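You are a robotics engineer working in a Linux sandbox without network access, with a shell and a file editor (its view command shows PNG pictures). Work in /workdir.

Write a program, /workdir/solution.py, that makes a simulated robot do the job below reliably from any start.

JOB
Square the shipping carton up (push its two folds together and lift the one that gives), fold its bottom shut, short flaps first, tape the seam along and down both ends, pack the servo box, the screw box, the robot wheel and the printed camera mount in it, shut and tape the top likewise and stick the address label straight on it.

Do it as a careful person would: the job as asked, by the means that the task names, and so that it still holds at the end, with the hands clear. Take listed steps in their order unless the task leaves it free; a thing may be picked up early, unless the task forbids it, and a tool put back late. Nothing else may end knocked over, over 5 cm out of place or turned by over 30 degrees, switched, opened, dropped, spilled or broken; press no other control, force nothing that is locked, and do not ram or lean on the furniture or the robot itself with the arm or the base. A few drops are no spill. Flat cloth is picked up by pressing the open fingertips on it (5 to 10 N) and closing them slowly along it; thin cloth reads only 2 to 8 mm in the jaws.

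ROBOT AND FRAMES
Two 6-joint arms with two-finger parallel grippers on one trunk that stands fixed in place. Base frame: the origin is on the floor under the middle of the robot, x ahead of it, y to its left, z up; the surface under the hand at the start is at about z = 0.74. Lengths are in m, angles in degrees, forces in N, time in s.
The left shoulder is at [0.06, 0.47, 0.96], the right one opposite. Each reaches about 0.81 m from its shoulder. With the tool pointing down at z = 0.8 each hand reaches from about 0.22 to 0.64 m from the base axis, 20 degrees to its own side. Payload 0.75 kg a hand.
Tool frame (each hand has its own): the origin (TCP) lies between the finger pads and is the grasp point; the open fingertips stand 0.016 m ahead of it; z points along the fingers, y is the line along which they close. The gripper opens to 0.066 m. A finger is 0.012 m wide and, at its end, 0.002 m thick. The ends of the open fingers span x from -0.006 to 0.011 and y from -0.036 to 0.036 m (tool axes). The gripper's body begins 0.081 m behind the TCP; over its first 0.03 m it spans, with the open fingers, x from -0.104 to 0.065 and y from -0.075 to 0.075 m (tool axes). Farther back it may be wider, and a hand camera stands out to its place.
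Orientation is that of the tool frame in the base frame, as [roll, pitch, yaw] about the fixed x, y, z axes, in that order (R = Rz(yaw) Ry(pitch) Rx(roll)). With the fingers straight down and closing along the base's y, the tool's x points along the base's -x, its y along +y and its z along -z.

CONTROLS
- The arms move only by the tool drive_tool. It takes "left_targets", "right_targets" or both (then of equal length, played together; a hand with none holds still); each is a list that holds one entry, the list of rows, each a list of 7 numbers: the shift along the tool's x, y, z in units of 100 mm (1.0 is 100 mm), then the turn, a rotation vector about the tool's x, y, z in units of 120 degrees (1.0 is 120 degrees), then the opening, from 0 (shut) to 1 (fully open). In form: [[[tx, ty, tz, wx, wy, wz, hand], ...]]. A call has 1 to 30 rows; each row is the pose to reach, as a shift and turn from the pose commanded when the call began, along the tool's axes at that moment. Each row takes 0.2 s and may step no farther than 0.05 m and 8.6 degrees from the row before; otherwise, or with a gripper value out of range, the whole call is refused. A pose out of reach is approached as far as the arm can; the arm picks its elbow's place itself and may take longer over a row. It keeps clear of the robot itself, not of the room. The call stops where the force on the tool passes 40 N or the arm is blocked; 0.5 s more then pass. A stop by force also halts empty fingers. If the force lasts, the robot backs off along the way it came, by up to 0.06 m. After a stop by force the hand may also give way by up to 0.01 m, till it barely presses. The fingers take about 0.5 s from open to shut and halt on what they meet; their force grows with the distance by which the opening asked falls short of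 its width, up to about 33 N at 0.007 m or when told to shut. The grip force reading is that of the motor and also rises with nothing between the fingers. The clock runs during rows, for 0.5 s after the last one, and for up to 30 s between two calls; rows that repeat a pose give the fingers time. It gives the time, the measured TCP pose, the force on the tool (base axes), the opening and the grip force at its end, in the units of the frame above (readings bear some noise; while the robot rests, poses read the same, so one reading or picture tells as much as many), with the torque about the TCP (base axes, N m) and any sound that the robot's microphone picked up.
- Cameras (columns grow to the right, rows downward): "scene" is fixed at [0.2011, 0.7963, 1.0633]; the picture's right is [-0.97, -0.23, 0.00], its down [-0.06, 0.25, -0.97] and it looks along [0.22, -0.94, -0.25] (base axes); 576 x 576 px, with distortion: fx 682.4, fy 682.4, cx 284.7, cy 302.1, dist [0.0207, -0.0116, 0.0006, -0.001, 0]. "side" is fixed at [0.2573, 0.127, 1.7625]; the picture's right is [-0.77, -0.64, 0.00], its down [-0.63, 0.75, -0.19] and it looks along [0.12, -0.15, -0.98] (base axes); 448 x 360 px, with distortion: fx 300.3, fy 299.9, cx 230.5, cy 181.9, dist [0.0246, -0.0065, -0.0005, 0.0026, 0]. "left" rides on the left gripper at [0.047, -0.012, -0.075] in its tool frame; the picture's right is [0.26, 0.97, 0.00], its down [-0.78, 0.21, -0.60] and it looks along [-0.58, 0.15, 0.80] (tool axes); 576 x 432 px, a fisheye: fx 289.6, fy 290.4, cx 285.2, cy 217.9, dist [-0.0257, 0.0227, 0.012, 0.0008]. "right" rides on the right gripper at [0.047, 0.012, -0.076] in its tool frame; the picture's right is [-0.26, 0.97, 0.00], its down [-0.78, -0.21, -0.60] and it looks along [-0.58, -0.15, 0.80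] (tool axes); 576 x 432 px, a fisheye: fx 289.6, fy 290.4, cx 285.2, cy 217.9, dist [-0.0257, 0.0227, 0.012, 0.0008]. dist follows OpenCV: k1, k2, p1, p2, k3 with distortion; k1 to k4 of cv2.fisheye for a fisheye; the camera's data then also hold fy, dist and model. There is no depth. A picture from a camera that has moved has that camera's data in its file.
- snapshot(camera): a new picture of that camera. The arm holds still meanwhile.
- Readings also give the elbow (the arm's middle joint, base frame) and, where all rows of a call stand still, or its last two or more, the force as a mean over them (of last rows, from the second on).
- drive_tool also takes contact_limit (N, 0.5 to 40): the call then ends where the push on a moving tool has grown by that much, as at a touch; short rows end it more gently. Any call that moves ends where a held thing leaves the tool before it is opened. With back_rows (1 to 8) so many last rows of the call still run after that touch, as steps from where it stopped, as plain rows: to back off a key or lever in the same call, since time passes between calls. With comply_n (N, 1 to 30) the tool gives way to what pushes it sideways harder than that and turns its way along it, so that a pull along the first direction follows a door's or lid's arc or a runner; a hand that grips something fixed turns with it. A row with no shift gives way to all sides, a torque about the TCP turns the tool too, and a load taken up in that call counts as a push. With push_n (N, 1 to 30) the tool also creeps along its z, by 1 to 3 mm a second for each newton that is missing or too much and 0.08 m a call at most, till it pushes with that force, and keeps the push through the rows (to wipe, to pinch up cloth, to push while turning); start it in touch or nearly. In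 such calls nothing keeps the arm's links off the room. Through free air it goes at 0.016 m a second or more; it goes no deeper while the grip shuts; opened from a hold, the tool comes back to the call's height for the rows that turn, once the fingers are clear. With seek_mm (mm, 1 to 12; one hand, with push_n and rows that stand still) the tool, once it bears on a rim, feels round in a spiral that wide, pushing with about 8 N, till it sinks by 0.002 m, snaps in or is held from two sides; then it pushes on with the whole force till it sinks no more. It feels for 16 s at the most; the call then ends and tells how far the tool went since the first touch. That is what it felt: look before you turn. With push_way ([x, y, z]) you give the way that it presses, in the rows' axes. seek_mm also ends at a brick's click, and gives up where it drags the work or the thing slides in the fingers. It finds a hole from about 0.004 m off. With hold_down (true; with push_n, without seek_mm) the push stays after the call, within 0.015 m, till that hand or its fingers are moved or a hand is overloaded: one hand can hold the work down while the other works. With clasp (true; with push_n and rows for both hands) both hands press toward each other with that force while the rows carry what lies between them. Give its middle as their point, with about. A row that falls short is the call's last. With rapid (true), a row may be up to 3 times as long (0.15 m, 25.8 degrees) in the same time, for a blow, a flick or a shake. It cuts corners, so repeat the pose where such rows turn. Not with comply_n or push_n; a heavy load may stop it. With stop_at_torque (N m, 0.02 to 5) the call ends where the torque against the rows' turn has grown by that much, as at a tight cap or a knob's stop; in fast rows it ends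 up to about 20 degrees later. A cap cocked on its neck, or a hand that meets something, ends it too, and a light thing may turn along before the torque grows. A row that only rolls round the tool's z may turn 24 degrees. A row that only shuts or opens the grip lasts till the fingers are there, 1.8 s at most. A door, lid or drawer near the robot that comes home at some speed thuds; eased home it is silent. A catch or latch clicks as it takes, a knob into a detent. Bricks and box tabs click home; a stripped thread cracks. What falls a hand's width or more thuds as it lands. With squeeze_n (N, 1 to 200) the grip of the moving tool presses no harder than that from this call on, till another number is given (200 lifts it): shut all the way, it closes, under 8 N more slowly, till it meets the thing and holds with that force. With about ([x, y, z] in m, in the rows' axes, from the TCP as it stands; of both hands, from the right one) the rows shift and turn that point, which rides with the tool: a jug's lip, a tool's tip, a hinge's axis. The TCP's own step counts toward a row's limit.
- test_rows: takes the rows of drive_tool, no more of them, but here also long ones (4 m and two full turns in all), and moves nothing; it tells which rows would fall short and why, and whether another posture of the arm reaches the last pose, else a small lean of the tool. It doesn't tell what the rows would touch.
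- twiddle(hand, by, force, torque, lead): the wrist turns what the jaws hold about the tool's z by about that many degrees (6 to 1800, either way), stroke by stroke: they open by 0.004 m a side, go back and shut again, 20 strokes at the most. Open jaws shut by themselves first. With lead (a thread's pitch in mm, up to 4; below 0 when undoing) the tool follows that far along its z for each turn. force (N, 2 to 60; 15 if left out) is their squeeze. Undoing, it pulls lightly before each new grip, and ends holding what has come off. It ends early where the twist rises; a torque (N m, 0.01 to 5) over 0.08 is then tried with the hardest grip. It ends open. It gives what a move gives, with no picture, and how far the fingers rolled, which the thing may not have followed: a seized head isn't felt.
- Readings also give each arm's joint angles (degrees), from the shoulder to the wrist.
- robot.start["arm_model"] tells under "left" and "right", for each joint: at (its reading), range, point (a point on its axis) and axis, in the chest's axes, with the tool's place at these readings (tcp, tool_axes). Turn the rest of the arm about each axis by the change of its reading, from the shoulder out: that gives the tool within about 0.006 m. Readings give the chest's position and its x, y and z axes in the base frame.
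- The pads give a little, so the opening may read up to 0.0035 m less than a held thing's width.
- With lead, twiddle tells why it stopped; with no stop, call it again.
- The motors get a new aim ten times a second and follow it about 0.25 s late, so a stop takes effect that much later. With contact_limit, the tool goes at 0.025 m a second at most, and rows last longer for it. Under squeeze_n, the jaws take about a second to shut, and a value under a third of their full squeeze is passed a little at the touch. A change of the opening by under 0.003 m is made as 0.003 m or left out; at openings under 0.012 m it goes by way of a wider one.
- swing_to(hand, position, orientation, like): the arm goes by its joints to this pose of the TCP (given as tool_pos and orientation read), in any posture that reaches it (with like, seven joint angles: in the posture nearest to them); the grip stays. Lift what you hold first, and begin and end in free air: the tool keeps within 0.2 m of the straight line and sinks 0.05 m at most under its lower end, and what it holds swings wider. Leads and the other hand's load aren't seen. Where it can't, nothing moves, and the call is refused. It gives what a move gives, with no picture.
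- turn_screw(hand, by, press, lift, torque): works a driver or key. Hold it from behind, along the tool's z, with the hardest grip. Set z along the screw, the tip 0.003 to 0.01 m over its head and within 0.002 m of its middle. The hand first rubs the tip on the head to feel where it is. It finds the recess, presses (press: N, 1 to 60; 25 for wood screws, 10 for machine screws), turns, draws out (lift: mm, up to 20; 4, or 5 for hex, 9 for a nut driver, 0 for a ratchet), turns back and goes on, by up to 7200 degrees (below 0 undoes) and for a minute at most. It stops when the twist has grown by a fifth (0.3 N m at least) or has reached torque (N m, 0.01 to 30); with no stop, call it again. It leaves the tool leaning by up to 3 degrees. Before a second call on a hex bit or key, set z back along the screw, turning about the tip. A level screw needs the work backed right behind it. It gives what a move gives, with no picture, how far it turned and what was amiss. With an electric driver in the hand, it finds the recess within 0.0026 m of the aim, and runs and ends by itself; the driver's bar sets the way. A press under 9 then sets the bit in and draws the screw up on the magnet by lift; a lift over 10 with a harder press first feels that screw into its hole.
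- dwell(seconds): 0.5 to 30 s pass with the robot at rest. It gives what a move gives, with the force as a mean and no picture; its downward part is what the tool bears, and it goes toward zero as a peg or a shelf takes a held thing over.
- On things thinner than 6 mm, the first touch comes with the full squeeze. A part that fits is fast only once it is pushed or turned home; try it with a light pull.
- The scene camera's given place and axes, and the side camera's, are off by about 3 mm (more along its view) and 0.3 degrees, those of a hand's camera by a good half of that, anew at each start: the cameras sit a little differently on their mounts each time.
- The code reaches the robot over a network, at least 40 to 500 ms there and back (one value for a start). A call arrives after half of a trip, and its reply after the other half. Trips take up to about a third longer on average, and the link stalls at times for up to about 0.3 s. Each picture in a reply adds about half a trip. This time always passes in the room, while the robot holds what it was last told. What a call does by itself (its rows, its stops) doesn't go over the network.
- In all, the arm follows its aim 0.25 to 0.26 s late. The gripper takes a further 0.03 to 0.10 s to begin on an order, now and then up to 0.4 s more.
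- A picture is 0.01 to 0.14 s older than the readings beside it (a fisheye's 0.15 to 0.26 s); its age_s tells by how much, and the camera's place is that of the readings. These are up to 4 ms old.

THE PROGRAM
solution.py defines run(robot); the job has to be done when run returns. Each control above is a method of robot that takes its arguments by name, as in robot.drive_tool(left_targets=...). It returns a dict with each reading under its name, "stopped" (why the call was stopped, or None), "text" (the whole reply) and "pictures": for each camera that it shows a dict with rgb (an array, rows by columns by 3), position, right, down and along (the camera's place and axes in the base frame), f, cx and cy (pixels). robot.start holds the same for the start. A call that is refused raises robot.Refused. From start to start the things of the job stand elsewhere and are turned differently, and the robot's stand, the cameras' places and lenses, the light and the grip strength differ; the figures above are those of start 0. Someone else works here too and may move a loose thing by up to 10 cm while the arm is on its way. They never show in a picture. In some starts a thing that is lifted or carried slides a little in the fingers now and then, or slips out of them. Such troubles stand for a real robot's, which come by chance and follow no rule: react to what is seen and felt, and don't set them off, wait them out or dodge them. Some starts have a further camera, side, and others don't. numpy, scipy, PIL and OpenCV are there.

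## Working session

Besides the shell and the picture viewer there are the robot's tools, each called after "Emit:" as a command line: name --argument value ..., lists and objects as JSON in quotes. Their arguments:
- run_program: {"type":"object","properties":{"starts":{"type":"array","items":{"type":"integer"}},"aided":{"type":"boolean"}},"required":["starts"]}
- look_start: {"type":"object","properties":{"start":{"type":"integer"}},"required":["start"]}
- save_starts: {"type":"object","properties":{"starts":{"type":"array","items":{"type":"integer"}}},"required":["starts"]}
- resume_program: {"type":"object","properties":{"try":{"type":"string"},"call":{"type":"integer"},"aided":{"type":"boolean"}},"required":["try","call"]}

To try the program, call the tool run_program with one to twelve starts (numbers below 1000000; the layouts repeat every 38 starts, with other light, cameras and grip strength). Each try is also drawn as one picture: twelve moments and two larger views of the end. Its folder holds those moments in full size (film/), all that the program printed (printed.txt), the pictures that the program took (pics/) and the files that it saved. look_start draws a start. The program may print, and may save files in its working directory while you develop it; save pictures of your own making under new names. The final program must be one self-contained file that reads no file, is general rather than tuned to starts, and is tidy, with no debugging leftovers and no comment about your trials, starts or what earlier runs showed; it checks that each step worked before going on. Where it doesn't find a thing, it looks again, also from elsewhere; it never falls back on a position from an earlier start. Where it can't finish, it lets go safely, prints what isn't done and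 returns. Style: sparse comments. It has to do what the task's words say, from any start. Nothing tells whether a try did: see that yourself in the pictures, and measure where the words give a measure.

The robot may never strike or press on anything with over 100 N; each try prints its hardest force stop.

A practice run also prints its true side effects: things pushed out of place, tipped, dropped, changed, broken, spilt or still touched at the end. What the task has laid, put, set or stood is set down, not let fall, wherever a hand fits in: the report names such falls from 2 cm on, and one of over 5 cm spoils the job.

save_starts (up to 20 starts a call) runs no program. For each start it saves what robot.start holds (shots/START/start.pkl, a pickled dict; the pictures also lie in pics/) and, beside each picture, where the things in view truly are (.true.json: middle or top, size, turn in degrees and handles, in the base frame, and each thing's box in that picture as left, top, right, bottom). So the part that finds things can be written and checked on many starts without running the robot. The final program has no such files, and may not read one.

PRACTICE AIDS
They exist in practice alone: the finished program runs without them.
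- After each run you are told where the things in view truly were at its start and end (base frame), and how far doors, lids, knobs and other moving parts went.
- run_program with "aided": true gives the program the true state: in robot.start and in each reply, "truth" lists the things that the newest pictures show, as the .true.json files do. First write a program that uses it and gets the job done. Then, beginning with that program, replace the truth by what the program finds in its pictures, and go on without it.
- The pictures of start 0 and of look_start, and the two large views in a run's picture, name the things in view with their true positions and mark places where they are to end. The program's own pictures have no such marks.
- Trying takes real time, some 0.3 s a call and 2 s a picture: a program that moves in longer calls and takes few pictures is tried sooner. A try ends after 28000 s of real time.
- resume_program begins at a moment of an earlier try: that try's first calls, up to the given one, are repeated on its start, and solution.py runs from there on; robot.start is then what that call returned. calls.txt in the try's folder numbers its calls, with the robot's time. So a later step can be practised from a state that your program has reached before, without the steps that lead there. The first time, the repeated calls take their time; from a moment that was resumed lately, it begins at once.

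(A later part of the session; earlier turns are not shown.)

```bash
cd /workdir && cat src/job1.py src/job2.py
```

```text
# ------------------------------------------------------------------ the job

SURVEY = (((0.34, 0.10, 1.03, -25, 95), (0.32, -0.47, 1.05, 0, 95)), ((0.33, 0.24, 1.05, -10, 102), (0.36, -0.22, 1.06, 0, 104)),
          ((0.42, 0.14, 1.0, -90, 62), (0.42, -0.33, 1.0, 90, 66)), ((0.30, 0.12, 1.02, -10, 66), (0.30, -0.25, 1.02, 5, 68)))
FARTHER = (((0.33, 0.02, 1.02, -50, 80), (0.33, -0.58, 1.03, -20, 85)), ((0.42, 0.3, 1.03, -20, 85), (0.38, -0.1, 1.02, 40, 80)))
OVER_GUN = ((0.36, -0.22, 1.06, 0, 104), (0.42, -0.32, 1.02, -90, 62), (0.32, -0.44, 1.05, 0, 92), (0.36, -0.6, 1.04, -15, 88),
            (0.4, -0.66, 1.0, 70, 62))
HIGH = 1.05


def posed(x, y, z, azimuth, dip):
    return vec(x, y, z), pointing(azimuth, dip)


class Bench:
    """Knows where the things lie, and moves the items and the flat carton about."""

    def __init__(self, robot):
        self.bot = Robot(robot)
        self.left, self.right = self.arms = self.bot.arms
        self.items, self.gun, self.label = {}, None, None
        self.tube = self.box = self.depth = None
        self.taped = self.astray = False
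        self.slid = 0.0

    @property
    def flat(self):
        return self.tube[:3]

    @property
    def height(self):
        """The height at which the hands pass over the carton."""
        lying = 0.97 if self.tube is not None and self.tube[3] > 10 else 0.9
        return lying if self.box is None else max(lying, TABLE + self.depth + 0.18)

    def views(self, stations, arms=None):
        shots = []
        for station in stations:
            paths = {arm: [posed(x, y, max(z, self.height + 0.01), *way)] for arm, (x, y, z, *way) in zip(arms or self.arms, station)}
            self.bot.travel(paths, 0, OPEN)
            shots += [self.bot.look(arm) for arm in paths]
        return shots

    def survey(self):
        for arm in self.arms:
            self.bot.swing(arm, arm.q)
        every = []
        for stations in (SURVEY, FARTHER, SURVEY):
            every += self.views(stations)
            shots = {arm: [shot for shot in every if shot.arm is arm] for arm in self.arms}
            for arm in self.arms:
                arm.white = np.median([shot.white for shot in shots[arm]], 0)
                dark = np.max([shot.light for shot in shots[arm]], 0) < -0.6
                arm.fingers = cv2.dilate(dark.astype(np.float32), np.ones((5, 5)))
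                for shot in shots[arm]:
                    shot.balance(arm.white)
                    shot.fingers = arm.fingers
            faults = calibrate(self.arms, shots)
            if faults is None:
                continue
            for arm, found in zip(self.arms, faults):
                arm.recalibrate(found)
            carton, label, gun = find_flat(every), find_label(every), find_gun(every)
            items = {name: find_item(every, name) for name in ITEMS}
            if not any(place is None for place in (carton, label, gun, *items.values())):
                self.tube, self.label, self.gun, self.items = np.r_[carton, 0], label, gun, items
                self.front, self.end = find_rims(every)
                return self.choose_site()
        raise Failed('the carton, the items, the label and the tape gun were not all found')

    def fixtures(self):
        return [solid(0, 0, 0, (0.36, 1.4, 0.1)), solid(*self.label, (0.122, 0.122, 0.078), 0.026), solid(*self.label, (*LABEL, 0.028), above=0.05),
                solid(*self.gun, (0.13, 0.03, 0.048), -0.09, -0.018), solid(*self.gun, (0.07, 0.104, 0.058), 0.036, 0.01),
                solid(*self.gun, (0.104, 0.07, 0.058), 0.036, 0.01), solid(*self.gun, (0.07, 0.06, 0.058), 0.12, -0.033)]

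    def loose(self, but=None):
        return [solid(*place, ITEMS[name][1]) for name, place in self.items.items() if name != but]

    def watch(self, target, arms=None, wide=1.0):
        """Pictures of a spot from both sides."""
        paths = {}
        for arm in arms or self.arms:
            azimuth = bearing(target - shoulder(arm.side))
            options = [(target - wide * far * slant(heading(azimuth + k), dip), pointing(azimuth + k, dip + 10))
                       for dip in (62, 52, 42, 72, 32) for k in (0, -20, 20) for far in (0.24, 0.3)]
            paths[arm] = [next((pose for pose in options if arm.ease([pose]) > 12 and pose[0][2] > target[2] + 0.15),
                               max(options, key=lambda pose: arm.ease([pose])))]
        self.bot.travel(paths, self.height, OPEN)
        return [self.bot.look(arm) for arm in paths]

    def rest(self, *arms):
        poses = {arm: posed(0.3, 0.36 * arm.side, HIGH, -25 * arm.side, 85) for arm in arms}
        paths = {arm: [pose] for arm, pose in poses.items() if norm(arm.goal[0] - pose[0]) > 0.02}
        if paths:
            self.bot.travel(paths, HIGH, OPEN)

    def other(self, arm):
        return self.right if arm is self.left else self.left

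    def follow(self, paths, step, gain=0.5):
        """Goes from pose to pose, correcting on the way; gives up where a hand is held up."""
        for poses in zip(*paths.values()):
            self.bot.move({arm: [pose] for arm, pose in zip(paths, poses)}, step=step, insist=1)
            if min(arm.short[2] for arm in paths) < -0.03:
                return
            for arm in paths:
                arm.correct(gain)

    def withdraw(self, paths):
        """Takes the strain off the hands at the first pose of their paths before they go on, so that nothing comes along."""
        for arm in paths:
            arm.trim = np.zeros(6)
        self.bot.move({arm: path[:1] for arm, path in paths.items()}, step=0.02, insist=1)
        self.bot.settle(*paths, within=0.005, tries=1)
        self.bot.move({arm: path[1:] for arm, path in paths.items()}, step=0.025, insist=1)

    def choose_site(self):
        """Where the carton is to stand: in reach of both hands, with room to be turned."""
        def cost(p):
            return abs(p[1] + 0.14) + abs(p[0] - 0.35) + 5 * max(0, 0.15 - clearance(p[None], self.fixtures()))
        spots = grid((min(self.front + 0.1, 0.39), 0.45), (-0.25, -0.09), 0.005).reshape(-1, 3)
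        self.site = np.r_[min(spots, key=cost)[:2], -82]
        self.dock = vec(self.front + 0.05, self.site[1] + 0.18)

    def opening(self, place, slack=1.0):
        """How the left hand leans if the carton can be opened and stood up from this place, else None."""
        solids = self.fixtures()
        spread = flat_print(place)
        if spread[:, 0].max() > max(0.59, flat_print(self.flat)[:, 0].max()) or place[0] < self.front + 0.075 * slack:
            return None
        fars = [far_fold(place, square) for square in (0, 45, 90)]
        back = 0.015 * heading(place[2])
        if min(clearance(spread, solids), clearance(spread + 0.06 * Z, solids) - 0.004) < 0.01 * slack - 0.004:
            return None
        if clearance(hand_points(fars + [moved(fars[0], back)], 0), solids) < 0.012 * slack:
            return None
        if self.right.ease(fars) < 16 * slack:
            return None
        if any(clearance(footprint(*(place + (self.site - place) * t), 0.22, 0.252 - 0.07 * t), solids) < 0.012 * slack for t in (0.3, 0.6)):
            return None
        for skew in sorted((0, -12, -24), key=lambda skew: -min(self.left.ease([near_fold(place, skew)]), 19)) + [12]:
            low = near_fold(place, skew)
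            if self.left.ease([low]) > 14 * slack and clearance(hand_points([low, moved(low, -back)], 0), solids) > 0.015 * slack:
                for dip in (55, 45, 35):
                    if self.left.ease([near_fold(place, skew, dip, raised) for raised in (0, 25, 52)]) > 10 * slack:
                        return (skew, dip) if self.left.ease(standing_up(self.left, place, self.site, ON_FLAPS)) > 7 * slack else None
        return None

    def choose_flat(self):
        """The place nearest to where the flat carton lies from which it can be opened."""
        if self.opening(self.flat, 0.8):
            return self.flat
        places = [vec(x, y, yaw) for x in np.arange(0.3, 0.47, 0.015) for y in np.arange(-0.27, 0.03, 0.015) for yaw in range(-115, -59, 5)]
        places.sort(key=lambda place: norm((place - self.flat) * (1, 1, 0.003)))
        for slack in (1.3, 1.0, 0.8, 0.6):
            for place in places:
                if self.opening(place, slack):
                    return place
        raise Failed('there is no room to open the carton')

    def body(self):
        if self.box is None:
            return solid(*self.flat, (0.366, 0.252, 0.01), WIDE / 2)
        near, far = 0.082 - FLAP * np.sin(np.radians(np.minimum(self.box[4::2], 0)))
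        return solid(*self.box[:3], (0.222, near + far, 0.18), 0, (far - near) / 2)

    def obstacles(self, but=None):
        return self.fixtures() + self.loose(but) + [self.body()]

    def grade(self, arm, poses, opening, solids):
        """One where the arm is at ease in these poses and the hand well clear, below zero where they are impossible."""
        ease = arm.ease(poses) / 12
        return min(ease, clearance(hand_points(poses, opening), solids) / 0.012 - 0.2, 1) if ease > 0 else -1

    def plan_shift(self, arm, name, targets):
        """The grade, grip and target with which an item is moved best."""
        best, around_it = (-1, None, None), self.obstacles(name)
        for grasp in grasps(name):
            pose, lean = holding(self.items[name], grasp), abs(grasp[1] - 90) / 200 + 0.3 * (grasp[2] > 0.055)
            first = self.grade(arm, [hover(pose), pose], OPEN, around_it)
            for k, target in enumerate(targets):
                if first - lean - k / 500 <= max(best[0], 0):
                    break
                pose = holding(target, grasp)
                second = self.grade(arm, [hover(pose), pose], grasp[2] + 0.012, around_it)
                best = max(best, (min(first, second) - lean - k / 500, grasp, target), key=lambda plan: plan[0])
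        return best

    def search(self, name):
        for wide in (1.0, 1.3):
            place = find_item(self.watch(vec(*self.items[name][:2], TABLE), wide=wide), name, around(self.items[name], 0.2 * wide))
            if place is not None:
                break
        else:
            place = find_item(self.views(SURVEY + FARTHER), name, WHOLE_TOP)
        if place is None:
            raise Failed('the %s is not to be found' % name)
        self.items[name] = place
        self.rest(*self.arms)

    def descend(self, arm, pose):
        """Lowers the open hand over a thing; False, with the hand raised again, if a finger lands on it."""
        for by in (0.014, 0.006, 0):
            if not self.bot.move({arm: [hover(pose, by)]}, step=0.02) or arm.pose[0][2] > hover(pose, by)[0][2] + 0.009:
                self.bot.move({arm: [hover(pose, 0.06)]}, insist=1)
                return False
        self.bot.settle(arm, within=0.003, tries=1)
        return True

    def pick(self, arm, name, grasp):
        """Looks again while it comes closer and lifts the item; False if that is not where it was or does not come along."""
        pose = holding(self.items[name], grasp)
        self.rest(self.other(arm))
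        self.bot.travel({arm: [hover(pose), pose]}, self.height, OPEN)
        for _ in range(2):
            place = find_item([self.bot.look(arm)], name, around(self.items[name]))
            if place is None:
                self.search(name)
                return False
            change = place - self.items[name]
            change[2] = 0 if name == 'robot wheel' else wrap(change[2], 180)
            self.items[name] = self.items[name] + change
            pose = holding(self.items[name], grasp)
            if norm(change * (1, 1, 0.001)) > 0.02 or arm.ease([hover(pose), pose]) < 1:
                return False
            self.bot.move({arm: [hover(pose, 0.04)]})
            self.bot.settle(arm)
        if not self.descend(arm, pose):
            return False
        self.bot.grip(arm, 0, squeeze_n=10)
        if not 0.015 < arm.gap < 0.062:
            self.release(arm, pose, OPEN)
            return False
        arm.carry(arm.gap, pose)
        self.bot.move({arm: [moved(pose, 0.04 * Z)]}, step=0.02)
        return True

    def open(self, arm, more=0.016):
        arm.carry()
        self.bot.grip(arm, min(arm.gap + more, OPEN), squeeze_n=200)

    def release(self, arm, pose, more=0.016):
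        arm.carry()
        self.bot.move({arm: [pose]}, step=0.02)
        self.open(arm, more)
        self.bot.move({arm: [moved(pose, 0.03 * Z), moved(pose, 0.08 * Z)]}, step=0.03)

    def put_down(self, arm, pose, height):
        self.bot.travel({arm: [moved(pose, 0.02 * Z), pose]}, height)
        self.bot.settle(arm)
        self.release(arm, pose)

    def shift(self, arm, name, grasp, target):
        """Moves an item to another place on the table; False if it has to be tried again."""
        if not self.pick(arm, name, grasp):
            return False
        pose = holding(target, grasp)
        way = np.linspace(arm.goal[0], pose[0], 12) * (1, 1, 0) + (TABLE + 0.04) * Z
        clear = clearance(way, self.fixtures()[1:] + [self.body()] * (self.box is not None)) > 0.1
        self.put_down(arm, pose, 0.82 if clear else self.height)
        self.items[name] = target
        return True

    def nudge(self, name):
        """Pushes an item that no hand can take to where one can."""
        place, solids, plans = self.items[name], self.obstacles(name), []
        spot = vec(*place[:2], TABLE + 0.009)
        for way in map(heading, range(0, 360, 20)):
            end = spot + 0.06 * way
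            there = np.r_[end[:2], place[2]]
            if clearance(np.array([(spot + end) / 2, end]), solids) < 0.03 or end[0] < self.front + 0.04 or end[1] > self.end - 0.04:
                continue
            gain = 0.1 * self.handy(name, there) + 0.05 * self.graspable(self.right, name, there, solids) - norm(end[:2] - self.dock)
            for arm, dip in itertools.product(self.arms, (75, 60, 48, 38)):
                azimuth = bearing(spot - shoulder(arm.side))
                back = 0.05 + max(0, -way @ heading(azimuth)) * 0.035 * cos(dip) / sin(dip)
                path = [edge_on(tip, azimuth, dip, azimuth - 90 * arm.side) for tip in (spot - back * way, spot, end - 0.03 * way)]
                grade = self.grade(arm, [moved(path[0], k * Z) for k in (0.06, 0.03)] + path, 0, solids)
                plans += [(min(grade, 0.7) / 4 + gain, arm, path)] * int(grade > 0.2)
        if not plans:
            raise Failed('the %s is out of reach' % name)
        _, arm, path = max(plans, key=lambda plan: plan[0])
        self.rest(self.other(arm))
        self.bot.travel({arm: [moved(path[0], 0.04 * Z)] + path}, self.height, 0)
        self.bot.settle(arm)
        self.bot.move({arm: [moved(path[0], 0.015 * Z)]}, step=0.012)
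        if arm.short[2] > -0.009:
            self.bot.move({arm: path + [moved(path[-1], 0.06 * Z)]}, step=0.012)
        self.search(name)

    def standing_room(self):
        return solid(*self.site, (0.25, 0.22, 0.18))

    def graspable(self, arm, name, place, solids):
        return any(self.grade(arm, [hover(pose), pose], OPEN, solids) > 0.4
                   for grasp in grasps(name) for pose in [holding(place, grasp)])

    def handy(self, name, place):
        """Whether the left hand can still fetch an item from a place when the carton stands."""
        return self.graspable(self.left, name, place, self.fixtures() + [self.standing_room()])

    def see_label(self):
        for wide in (1.0, 1.3, 1.0, 1.15):
            before, found = self.label, find_label(self.watch(vec(*self.label[:2], LABEL_Z), [self.left], wide), around(self.label, 0.16))
            if found is not None:
                self.label = found
                if norm((found - before) * (1, 1, 0.002)) < 0.012:
                    return
        raise Failed('the label is not on its feeder')

    def slide_feeder(self, by):
        """Pushes the label feeder to its left, or back, with an open hand."""
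        arm, way = self.right if by > 0 else self.left, heading(self.label[2] + 90) * np.sign(by)
        wall = vec(*self.label[:2], TABLE + 0.03) + 0.026 * heading(self.label[2]) - 0.064 * way
        steps = (-0.018, 0.08), (-0.018, 0), (0, 0), (abs(by) / 2, 0), (abs(by), 0), (abs(by) - 0.015, 0), (abs(by) - 0.015, 0.08)
        path = max(([by_tip(wall + k * way + up * Z, frame(slant(heading(bearing(way) + skew), dip), y=np.cross(Z, way))) for k, up in steps]
                    for dip in (60, 70, 50) for skew in (0, 25, -25)), key=lambda path: min(arm.ease(path), 14))
        self.rest(self.other(arm))
        self.bot.travel({arm: path}, self.height, OPEN)
        self.bot.settle(arm)
        self.follow({arm: path[1:-2]}, 0.012)
        self.withdraw({arm: path[-2:]})
        self.rest(arm)
        self.slid += by
        self.label = self.label + np.r_[abs(by) * way[:2], 0]

    def clear_site(self):
        """Where the label feeder leaves the carton no room, it is slid aside for the time being."""
        if self.site[1] < -0.175 and not self.slid:
            by = -0.145 - self.site[1]
            swept = footprint(*self.label[:2], self.label[2] + 90, 0.15 + by, 0.18, by / 2)
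            self.clear(swept, np.concatenate([swept, flat_print(self.flat), footprint(self.dock[0], -0.03, 0, 0.2, 0.2)]))
            self.slide_feeder(by)
            self.see_label()
            self.choose_site()

    def make_room(self, goal, way):
        """Clears the places where the carton or the hands have to go."""
        lean = self.opening(goal, 0.6)
        low = near_fold(goal, *lean)
        ring = [self.site[:2] + r * heading(k)[:2] for r in (0.08, 0.15) for k in range(0, 360, 12)]
        busy = np.concatenate(
            [flat_print(place) for place in way[1:] + [goal] * (len(way) > 1)]
            + [footprint(*(goal + (self.site - goal) * t), 0.24, 0.26) for t in (0.3, 0.6)]
            + [hand_points([low, moved(low, -0.03 * heading(goal[2]))], 0) - 0.015 * Z, np.c_[ring, np.full(len(ring), TABLE)]])
        self.clear(busy, np.concatenate([busy, flat_print(self.flat), footprint(*self.dock, 0, 0.1, 0.1)]))

    def clear(self, busy, spare):
        """Moves the items that touch the busy points, or would be hard to fetch later, to places off the spare ones."""
        for _ in range(14):
            names = [name for name, place in self.items.items() if clearance(busy, [solid(*place, ITEMS[name][1])]) < 0.015
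                     or clearance(vec(*place[:2], TABLE)[None], [self.body()]) < 0.01 or not self.handy(name, place)]
            if not names:
                return
            for arms, avoid in ((self.arms, spare), ([self.right], flat_print(self.flat))):
                plans = [(*self.plan_shift(arm, name, self.parking(arm, name, avoid)), arm, name) for arm in arms for name in names]
                grade, grasp, target, arm, name = max(plans, key=lambda plan: min(plan[0], 0.3) + plan[0] / 100 + plan[3].side / 20 * (plan[0] > 0))
                if grade > 0:
                    self.shift(arm, name, grasp, target)
                    break
            else:
                self.nudge(names[0])
        raise Failed('the items could not be moved out of the way')

    def parking(self, arm, name, spare):
        """Free places for an item, the roomiest and nearest first, each with several turns."""
        others, spots = self.fixtures() + self.loose(name) + [self.standing_room()], []
        for p in grid((self.front + 0.05, 0.6), (-0.1, self.end - 0.045), 0.02).reshape(-1, 3):
            room = min(clearance(p[None], others) - 0.035, np.linalg.norm(spare - p, axis=1).min() - 0.04)
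            far, left = (norm((p - shoulder(side))[:2]) for side in (arm.side, LEFT))
            if room > 0.012 and 0.22 < min(far, left) and max(far - 0.04, left) < 0.6:
                spots.append((0.2 * norm(p[:2] - self.items[name][:2]) + max(0, far - 0.52, left - 0.52) - min(room, 0.04), *p[:2]))
        places = (vec(x, y, yaw) for _, x, y in sorted(spots)[:30] for yaw in range(0, 360, 30))
        free = (place for place in places if clearance(spare, [solid(*place, ITEMS[name][1])]) > 0.022 and self.handy(name, place))
        return list(itertools.islice(free, 48))

    def see_flat(self, guess):
        centre = vec(guess[0], guess[1], TABLE) + WIDE / 2 * heading(guess[2])
        for wide in (1.1, 1.3):
            shots = self.watch(centre, wide=wide)
            fit = best_fit(shots, lying, (guess, spot_flat(shots)), PLACE)
            if fit.share > 0.6:
                self.tube = np.r_[fit.x, 0]
                return
        raise Failed('the flat carton is not to be seen')

    def plan_drag(self, goal):
        """The flat carton's way and the hands' paths. One hand alone either slides it by its middle or turns it by its end."""
        def room(place):
            return min(clearance(flat_print(place), self.fixtures()), 0.02)

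        def press(arm, way, spots):
            paths = (pressing(arm.side, way, spot, dip) for dip in (88, 78, 70, 62) for spot in spots)
            return next((path for path in paths if self.grade(arm, [moved(path[0], 0.06 * Z)] + path[::3], OPEN, self.fixtures()) > 0.7), None)

        shares, change = np.linspace(0, 1, 7), goal - self.flat
        way = max(([self.flat + change * (t, t, t ** lead) for t in shares] for lead in (1, 2, 0.5)), key=lambda way: min(map(room, way[2:])))
        paths = {self.left: press(self.left, way, ((-0.06, 0), (-0.06, -0.05), (-0.07, -0.08))),
                 self.right: press(self.right, way, ((0.21, 0), (0.19, -0.04), (0.19, 0.04)))}
        if None not in paths.values():
            return way, paths
        plans, middle, end = [], ((0.075, 0), (0.1, 0), (0.13, 0)), ((0.24, 0), (0.22, 0))
        for part, spots in ((change * (1, 1, 0), middle), (change * (1, 0, 0), middle), (change * (0, 0, 1), end)):
            way = list(itertools.takewhile(lambda place: room(place) > min(0.008, room(self.flat) - 0.002), (self.flat + part * t for t in shares)))
            path = len(way) > 1 and press(self.right, way, spots)
            plans += [(way, {self.right: path})] * bool(path)
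        if not plans:
            raise Failed('the flat carton is out of reach')
        return min(plans, key=lambda plan: norm((plan[0][-1] - goal) * (1, 1, 0.003)))

    def drag(self, paths, force):
        """Presses on the flat carton and slides it."""
        if self.left not in paths:
            self.rest(self.left)
        self.bot.travel({arm: [moved(path[0], 0.02 * Z)] + path for arm, path in paths.items()}, self.height, OPEN)
        self.bot.move({arm: [path[0], (None, None, None, -force * Z)] + [(*pose, None, force * (unit(pose[0] - before[0]) / 2 - Z))
                                                                    for before, pose in zip(path, path[1:])]
                       for arm, path in paths.items()}, step=0.012, spin=4, insist=2)
        self.bot.settle(*paths, within=0.005, tries=1)
        self.bot.move({arm: [(*arm.pose, None, FREE), moved(arm.pose, 0.05 * Z)] for arm in paths}, step=0.025, insist=1)

    def lay_out(self):
        """Makes room and brings the flat carton to where both hands can open it."""
        self.clear_site()
        force = 8
        for _ in range(8):
            before, goal = self.flat, self.choose_flat()
            way, paths = ([goal], None) if (goal == before).all() else self.plan_drag(goal)
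            self.make_room(goal, way)
            self.see_flat(before)
            if norm((self.flat - before) * (1, 1, 0.003)) < 0.02:
                if paths:
                    self.drag(paths, force)
                    self.see_flat(way[-1])
                    if norm((self.flat - way[-1]) * (1, 1, 0.003)) > 0.6 * norm((before - way[-1]) * (1, 1, 0.003)):
                        force = min(force + 4, 18)
                if norm((self.flat - goal) * (1, 1, 0.003)) < 0.02 and self.opening(self.flat, 0.6):
                    return
        raise Failed('the flat carton could not be brought within reach')
```

```bash
cd /workdir && cat src/job3.py src/job4.py src/main.py
```

```text
class Job(Bench):
    def see_box(self, *guesses):
        """Place, squareness and flaps of the standing carton."""
        for wide in (1.15, 1.4):
            shots = self.watch(vec(*guesses[0][:2], TABLE + self.depth + 0.04), wide=wide)
            fit = fit_box(shots, self.depth, guesses)
            if fit.share > 0.55:
                self.box = fit.x
                return shots
        raise Failed('the carton is not to be seen')

    def see_carton(self):
        """Looks whether the carton lies or stands, where both may be, and how."""
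        if self.tube is None:
            return self.see_box(self.box, self.flaps(90, 90, 90, 90), self.flaps(53, 89, 53, 89), self.flaps(0, 80, 0, 80),
                                *(self.box + by * np.eye(8)[2] for by in (-40, 40, -85, 85)))
        places = [place[:3] for place in (self.tube, self.box) if place is not None]
        for wide in (1.2, 1.45):
            shots = self.watch(vec(*np.mean(places, 0)[:2], TABLE + 0.06 * len(places)), wide=wide)
            squares = (85, 2, 40) if self.depth is None else (88,)
            fit = tube = best_fit(shots, lambda *x: lying(*x, 90 * self.taped), [np.r_[place, k] for place in places for k in squares], np.r_[PLACE, 15])
            if self.box is not None:
                box = fit_box(shots, self.depth, [np.r_[place, self.box[3:]] for place in places[::-1]])
                fit = max(tube, box, key=lambda fit: fit.share)
            if fit.share > 0.6:
                self.tube, self.box = (fit.x, None) if fit is tube else (None, fit.x)
                return shots
        raise Failed('the carton is not to be seen')

    def bend(self, place, squeeze, higher):
        """Pushes the two folds together, lifts the right one and bends the walls past square, so that they stay."""
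        def push(square, force):
            self.bot.move({left: [(*low, None, 0.5 * force * u)], right: [(*moved(far_fold(place, square), lift), None, -force * u)]},
                          step=0.012, insist=2)

        left, right, u = self.left, self.right, heading(place[2])
        lean = self.opening(place[:3], 0.3) or (0, 45)
        out = unit(flat(vec(*place[:2], 0) - shoulder(LEFT)))
        brace, first = u - 0.6 * out * (out @ u), place[3] * (place[3] > 10)
        low, rising = near_fold(place, *lean), [near_fold(place, *lean, raised) for raised in (5, 10, 18, 26, 34, 42, 50)]
        starts = {left: moved(low, -0.013 * u), right: moved(far_fold(place, first), 0.013 * u)}
        self.bot.travel({left: [moved(starts[left], 0.015 * Z), low] + rising,
                         right: [moved(starts[right], 0.01 * Z), far_fold(place, 45), far_fold(place, 86)]}, self.height, 0)
        self.bot.settle(left, right)
        self.bot.move({left: [moved(starts[left], -0.005 * Z)], right: [moved(starts[right], -0.0117 * Z * (not first))]}, step=0.007)
        level = np.clip([arm.pose[0][2] - starts[arm][0][2] for arm in self.arms], -0.012, (0.005, -0.003))
        low, lift = moved(low, (level[0] - 0.001) * Z), (level[1] + 0.0077 + higher) * Z * (not first)
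        self.bot.move({right: [moved(starts[right], lift - 0.004 * u)]})
        self.bot.settle(right, within=0.0006, tries=3)
        for force in (0, 4, 8):
            push(first, force)
        if not first:
            for square, force in [(0, 12), (3.5, 12)] + [(7.5, force) for force in np.arange(12, squeeze + 1, 3.5)]:
                push(square, force)
        for square in (10, 14, 19, 25, 32, 40, 50, 62, 74, 86):
            if square > first:
                push(square, np.interp(square, (10, 35, 86), (12 if first else squeeze, 10, 8)))
            span = norm(right.pose[0] + TIP * right.pose[1][:, 2] - left.pose[0] - TIP * left.pose[1][:, 2])
            if square == 32 and not first and span > 0.359:
                for square in (20, 10, 0):
                    push(square, 6)
                break
        else:
            self.bot.move({left: [(*moved(pose, 0.003 * u), None, 8 * brace) for pose in rising]}, step=0.012, insist=2)
            self.bot.wait(6)
            self.bot.move({left: [(*pose, None, 2 * brace) for pose in rising[::-1] + [moved(low, 0.004 * Z)]]}, step=0.015, insist=2)
        self.bot.move({arm: [(None, None, None, FREE), moved(arm.goal, way + 0.02 * Z), moved(arm.goal, way + 0.08 * Z)]
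                       for arm, way in ((left, -0.03 * u), (right, 0.05 * u * (square > 40) + 0.005 * u))}, step=0.015, insist=2)

    def square_up(self):
        for squeeze, higher in ((22.5, 0), (22.5, 0.001), (26, 0), (26, -0.001), (26, 0.002)):
            if self.tube[3] < 10:
                self.lay_out()
            if self.tube[3] < 76:
                place, self.tube = self.tube, np.r_[self.flat, 85]
                self.bend(place, squeeze, higher)
                self.see_carton()
        if self.tube[3] < 76:
            raise Failed('the carton does not stay square')

    def stand(self, depth):
        """Takes the lying carton by its upper flap and stands it with that end up."""
        if self.box is not None:
            return
        arm, u = self.left, heading(self.tube[2])
        path = standing_up(arm, self.tube + np.r_[(WIDE * cos(self.tube[3]) * u)[:2], 0, 0], self.site, depth)
        before = moved(path[0], -0.042 * heading(self.tube[2] + 90))
        self.rest(self.right)
        self.bot.travel({arm: [moved(before, 0.03 * Z), before] + path}, 1.0, 0.045)
        self.bot.move({arm: [before]})
        self.bot.settle(arm)
        self.bot.move({arm: [path[0]]}, step=0.02)
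        self.bot.grip(arm, 0, squeeze_n=200)
        self.depth, self.box = depth, np.r_[self.site, 90, 0, 0, 0, 0]
        arm.carry(CARD)
        self.bot.move({arm: [moved(pose, 0.01 * Z) for pose in path[1:]] + path[-1:]}, step=0.02, insist=1)
        self.bot.settle(arm, within=0.005, tries=1)
        self.open(arm, 0.042)
        self.bot.move({arm: [arm.highest(arm.aim, path[-1][0][2] + 0.05)]}, step=0.03)
        self.see_carton()
        if self.box is None:
            raise Failed('the carton did not come to stand')

    def rim(self):
        """The middle of the carton's upper end, the way along its seam and the way across."""
        x, y, yaw = self.box[:3]
        return vec(x, y, TABLE + self.depth + TALL / 2), heading(yaw), heading(yaw + 90)

    def flaps(self, *angles):
        return np.r_[self.box[:4], angles]

    def astride(self, arm, spots):
        """A hand's way down over a short flap and on through spots (inward from the hinge, height, dip, gap, force)."""
        def at(steep, inward, height, dip, gap, force=0.0):
            spot = top - (LONG / 2 - inward + abs(aside * cos(self.box[3]))) * way + height * Z - (0.01 + aside) * w
            return (*by_pad(spot, bearing(way), min(dip, steep), gap), force * unit(height * way - inward * Z))

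        (top, u, w), flap = self.rim(), min(self.box[6 + arm.side], 0)
        way, aside = u * arm.side, np.clip((90 - self.box[3]) * 0.002, -0.024, 0.024) * arm.side
        spots = [(0.072 * sin(flap) - 0.02, height, *spots[0][2:]) for height in (0.1, 0.072 * cos(flap) - 0.016)] + spots
        return max(([at(steep, *spot) for spot in spots] for steep in (68, 62, 56, 50)), key=lambda poses: min(arm.ease(poses), 8))

    def centre(self):
        """Clasps the open carton by its end walls and slides it back to the site, if it has strayed."""
        def carried(pose, t):
            R = turn(Z, t * by)
            return top + t * shift + R @ (pose[0] - top), R @ pose[1], pose[2], R @ pose[3]

        top, by, shift = self.rim()[0], -90 - self.box[2], flat(self.site - self.box[:3])
        if abs(by) < 12 and norm(shift * (1, 1.3, 0)) < 0.028:
            return
        if abs(by) > 40:
            return self.turn_box(-90)
        ways = {arm: self.astride(arm, [(-0.018, -0.008, 55, OPEN), (-0.003, -0.016, 55, OPEN), (-0.003, -0.016, 55, OPEN, -4)]) for arm in self.arms}
        paths = {arm: way + [carried(way[-1], t) for t in (0.3, 0.6, 0.85, 1)] + [carried(pose, 1) for pose in way[-2::-1]] for arm, way in ways.items()}
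        self.bot.travel(paths, self.height, OPEN)
        self.bot.settle(*self.arms, within=0.003, tries=1)
        self.follow({arm: path[1:-4] for arm, path in paths.items()}, 0.014)
        self.withdraw({arm: path[-3:] for arm, path in paths.items()})
        self.see_box(np.r_[self.site[:2], -90, self.box[3:]], self.box)

    def fold_short(self, arm):
        """One hand pushes a short flap in and the other backs the opposite wall, off the middle by as much as squares the carton."""
        self.centre()
        other = self.other(arm)
        folding = self.astride(arm, [(-0.006, 0.056, 68, 0.044), (0.004, 0.055, 68, 0.044, 1), (0.013, 0.053, 68, 0.044, 2), (0.022, 0.049, 68, 0.044, 3),
                                     (0.032, 0.041, 66, 0.044, 3), (0.041, 0.027, 58, 0.04, 4), (0.045, 0.01, 50, 0.028, 4),
                                     (0.043, -0.01, 45, 0.015, 4), (0.038, -0.024, 45, 0.015, 4), (0.03, 0.03, 48, 0.015), (-0.01, 0.1, 55, 0.015)])
        backing = self.astride(other, [(-0.016, -0.004, 55, OPEN), (-0.002, -0.014, 55, OPEN)])
        self.bot.travel({arm: folding, other: backing}, self.height, 0.044)
        self.bot.settle(arm, other, within=0.003, tries=1)
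        self.follow({arm: folding[:2] + folding[1:3], other: backing}, 0.015)
        self.follow({arm: folding[3:-2]}, 0.012)
        self.bot.wait(3)
        self.withdraw({arm: folding[-2:], other: backing[-2::-2]})
        self.see_flap(6 + arm.side, 66)

    def crease(self, end, gap):
        """Pinches a short flap against its wall, so that it stays level."""
        def at(opening, height=-0.024):
            tip = top + end * u * (0.108 - min(opening, 0.03) / 2) + height * Z + 0.0016 * (90 - dip) * w
            return (*by_tip(tip, pointing(self.box[2] + 90, dip)), opening)

        arm, (top, u, w) = self.right, self.rim()
        for dip in (90, 82, 74, 66):
            if arm.ease([at(OPEN, 0.1), at(OPEN)]) > 8:
                break
        self.bot.travel({arm: [at(OPEN, 0.1), at(OPEN)]}, self.height, OPEN)
        self.bot.move({arm: [at(OPEN, 0.035)]})
        self.bot.settle(arm, within=0.003, tries=1)
        self.bot.move({arm: [(*at(OPEN), -3 * Z)]}, step=0.015)
        self.bot.move({arm: [at(opening) for opening in (0.045, 0.045, 0.03, 0.03, 0.02, 0.02, gap, gap)]}, insist=4)
        self.bot.wait(3)
        self.bot.move({arm: [(*at(0.03), FREE), at(OPEN), at(OPEN), at(OPEN, 0.03), at(OPEN, 0.1)]}, step=0.03, insist=4)

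    def at_long(self, arm, skew, inward, height, force=0.0):
        """The left hand at the near flap, the right hand at the far one, with the inner finger at a place from the hinge."""
        top, u, w = self.rim()
        way, azimuth = w * arm.side, bearing(u * arm.side) + skew * arm.side
        finger = top - (0.08 - inward) * way + (height + 0.004) * Z + np.interp(inward, (0.005, 0.025), (0.026, 0.004)) * u * arm.side
        return (*by_tip(finger - 0.033 * heading(azimuth + 90), pointing(azimuth, 50 - 5 * arm.side)), OPEN, force * unit(height * way - inward * Z))

    def bend_long(self, arm, starts, arc, leave, backing):
        """One hand turns a long flap along an arc (angle, radius, torque) while the other keeps the carton from following."""
        def path(hand, spots):
            spots = [(starts[hand], 0.11), (starts[hand], 0.05), *spots]
            return max(([self.at_long(hand, skew, *spot) for spot in spots] for skew in (0, 8, 16, 24, 32, 40)), key=lambda poses: min(hand.ease(poses), 8))

        other = self.other(arm)
        turning = path(arm, [(r * sin(a), r * cos(a), torque / r) for a, r, torque in arc] + leave)
        backing = path(other, backing)
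        self.bot.travel({arm: turning, other: backing}, self.height, OPEN)
        self.bot.move({arm: turning[1:2], other: backing[1:2]}, step=0.03)
        self.bot.settle(arm, other, within=0.003)
        self.follow({other: backing[2:]}, 0.015)
        self.follow({arm: turning[2:-len(leave)]}, 0.015)
        self.bot.wait(6)
        self.withdraw({arm: turning[-len(leave):], other: backing[-2::-1]})

    def fold_long(self, arm):
        """The backing hand bears low on its flap, or on the wall if that flap is folded."""
        arc = ((-25, 0.054, 0), (-10, 0.052, 0.1), (5, 0.052, 0.15), (18, 0.052, 0.22), (30, 0.05, 0.33), (42, 0.048, 0.42), (55, 0.045, 0.44),
               (68, 0.042, 0.38), (82, 0.04, 0.4), (92, 0.04, 0.5))
        self.centre()
        flaps = dict(zip(self.arms, self.box[4::2]))
        self.bend_long(arm, {hand: min(-0.02, -0.015 + 0.075 * sin(flap)) for hand, flap in flaps.items()},
                       [point for point in arc if point[0] > min(flaps[arm], 0) - 5], [(0.04, 0.03), (0.025, 0.06), (0, 0.11)],
                       [(-0.018, 0), (-0.015, -0.018), (-0.004, -0.018)] if flaps[self.other(arm)] > 30 else [(-0.01, 0.042), (0.003, 0.028)])
        self.see_flap(5 - arm.side, 53)

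    def spread(self):
        """Bends the long flaps outwards, so that a hand fits between them."""
        for more, arm in itertools.product((0, 8, 16), self.arms[::-1]):
            if self.box[5 - arm.side] > -22:
                self.centre()
                flaps = dict(zip(self.arms, self.box[4::2]))
                arc = ((5, 0.055, 0), (-8, 0.055, -0.15), (-22, 0.054, -0.25), (-36, 0.052, -0.33), (-48, 0.05, -0.36), (-57 - more, 0.048, -0.36))
                low = flaps[self.other(arm)] - 6
                self.bend_long(arm, {hand: 0.02 + 0.075 * sin(flap) for hand, flap in flaps.items()}, arc, [(-0.02, 0.05), (-0.01, 0.11)],
                               [(0.027 * sin(low) + 0.01, 0.027 * cos(low)), (0.027 * sin(low), 0.027 * cos(low), -2)])
                self.see_flap(5 - arm.side, -32)
        if max(self.box[4::2]) > -15:
            raise Failed('the long flaps do not stay spread')
        self.centre()

    def see_flap(self, index, angle):
        """Looks at the carton after one of its flaps was to be turned to an angle."""
        self.see_box(np.where(np.arange(8) == index, angle, self.box), self.box)

    def fold(self):
        """Folds the upper end shut, short flaps first."""
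        for gap, enough in ((0.012, 88), (0.012, 88), (0.009, 87), (0.009, 85), (0.009, 80)):
            if min(self.box[5::2]) > enough:
                break
            for arm in self.arms:
                if self.box[6 + arm.side] < 55:
                    self.fold_short(arm)
            if min(self.box[5::2]) > 55:
                self.rest(self.left)
                for end, flap in zip((1, -1), self.box[5::2]):
                    if flap <= enough:
                        self.crease(end, gap)
                self.see_box(self.flaps(self.box[4], 89, self.box[6], 89), self.box)
        else:
            raise Failed('the short flaps do not stay down')
        for arm in [self.left] * 3 + [self.right] * 3:
            if self.box[5 - arm.side] < 38:
                self.fold_long(arm)
        if min(self.box[4::2]) < 38:
            raise Failed('the long flaps do not stay folded')


def run(robot):
    job = Job(robot)
    steps = [('finding the things', job.survey), ('squaring the carton up', job.square_up),
             ('standing it bottom up', lambda: job.stand(ON_FLAPS)), ('folding the bottom', job.fold), ('taping the bottom', job.seal),
             ('laying it over', job.tip_over), ('standing it upright', lambda: job.stand(ON_BOTTOM)),
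             *[('packing the ' + name, functools.partial(job.pack, name)) for name in ITEMS],
             ('folding the top', job.fold), ('taping the top', job.seal), ('sticking the label on', job.stick_label),
             ('putting the label feeder back', job.return_feeder)]
    troubles = []
    while steps and len(troubles) < 6:
        try:
            if troubles:
                job.let_go()
                job.review()
            steps[0][1]()
            steps, troubles = steps[1:], []
        except (Failed, robot.Refused) as trouble:
            troubles.append(trouble)
    try:
        job.let_go()
    except (Failed, robot.Refused) as trouble:
        print('The hands may not be clear:', trouble)
    if steps:
        print('Not done: %s (%s)' % (', '.join(name for name, _ in steps), troubles[0]))
```

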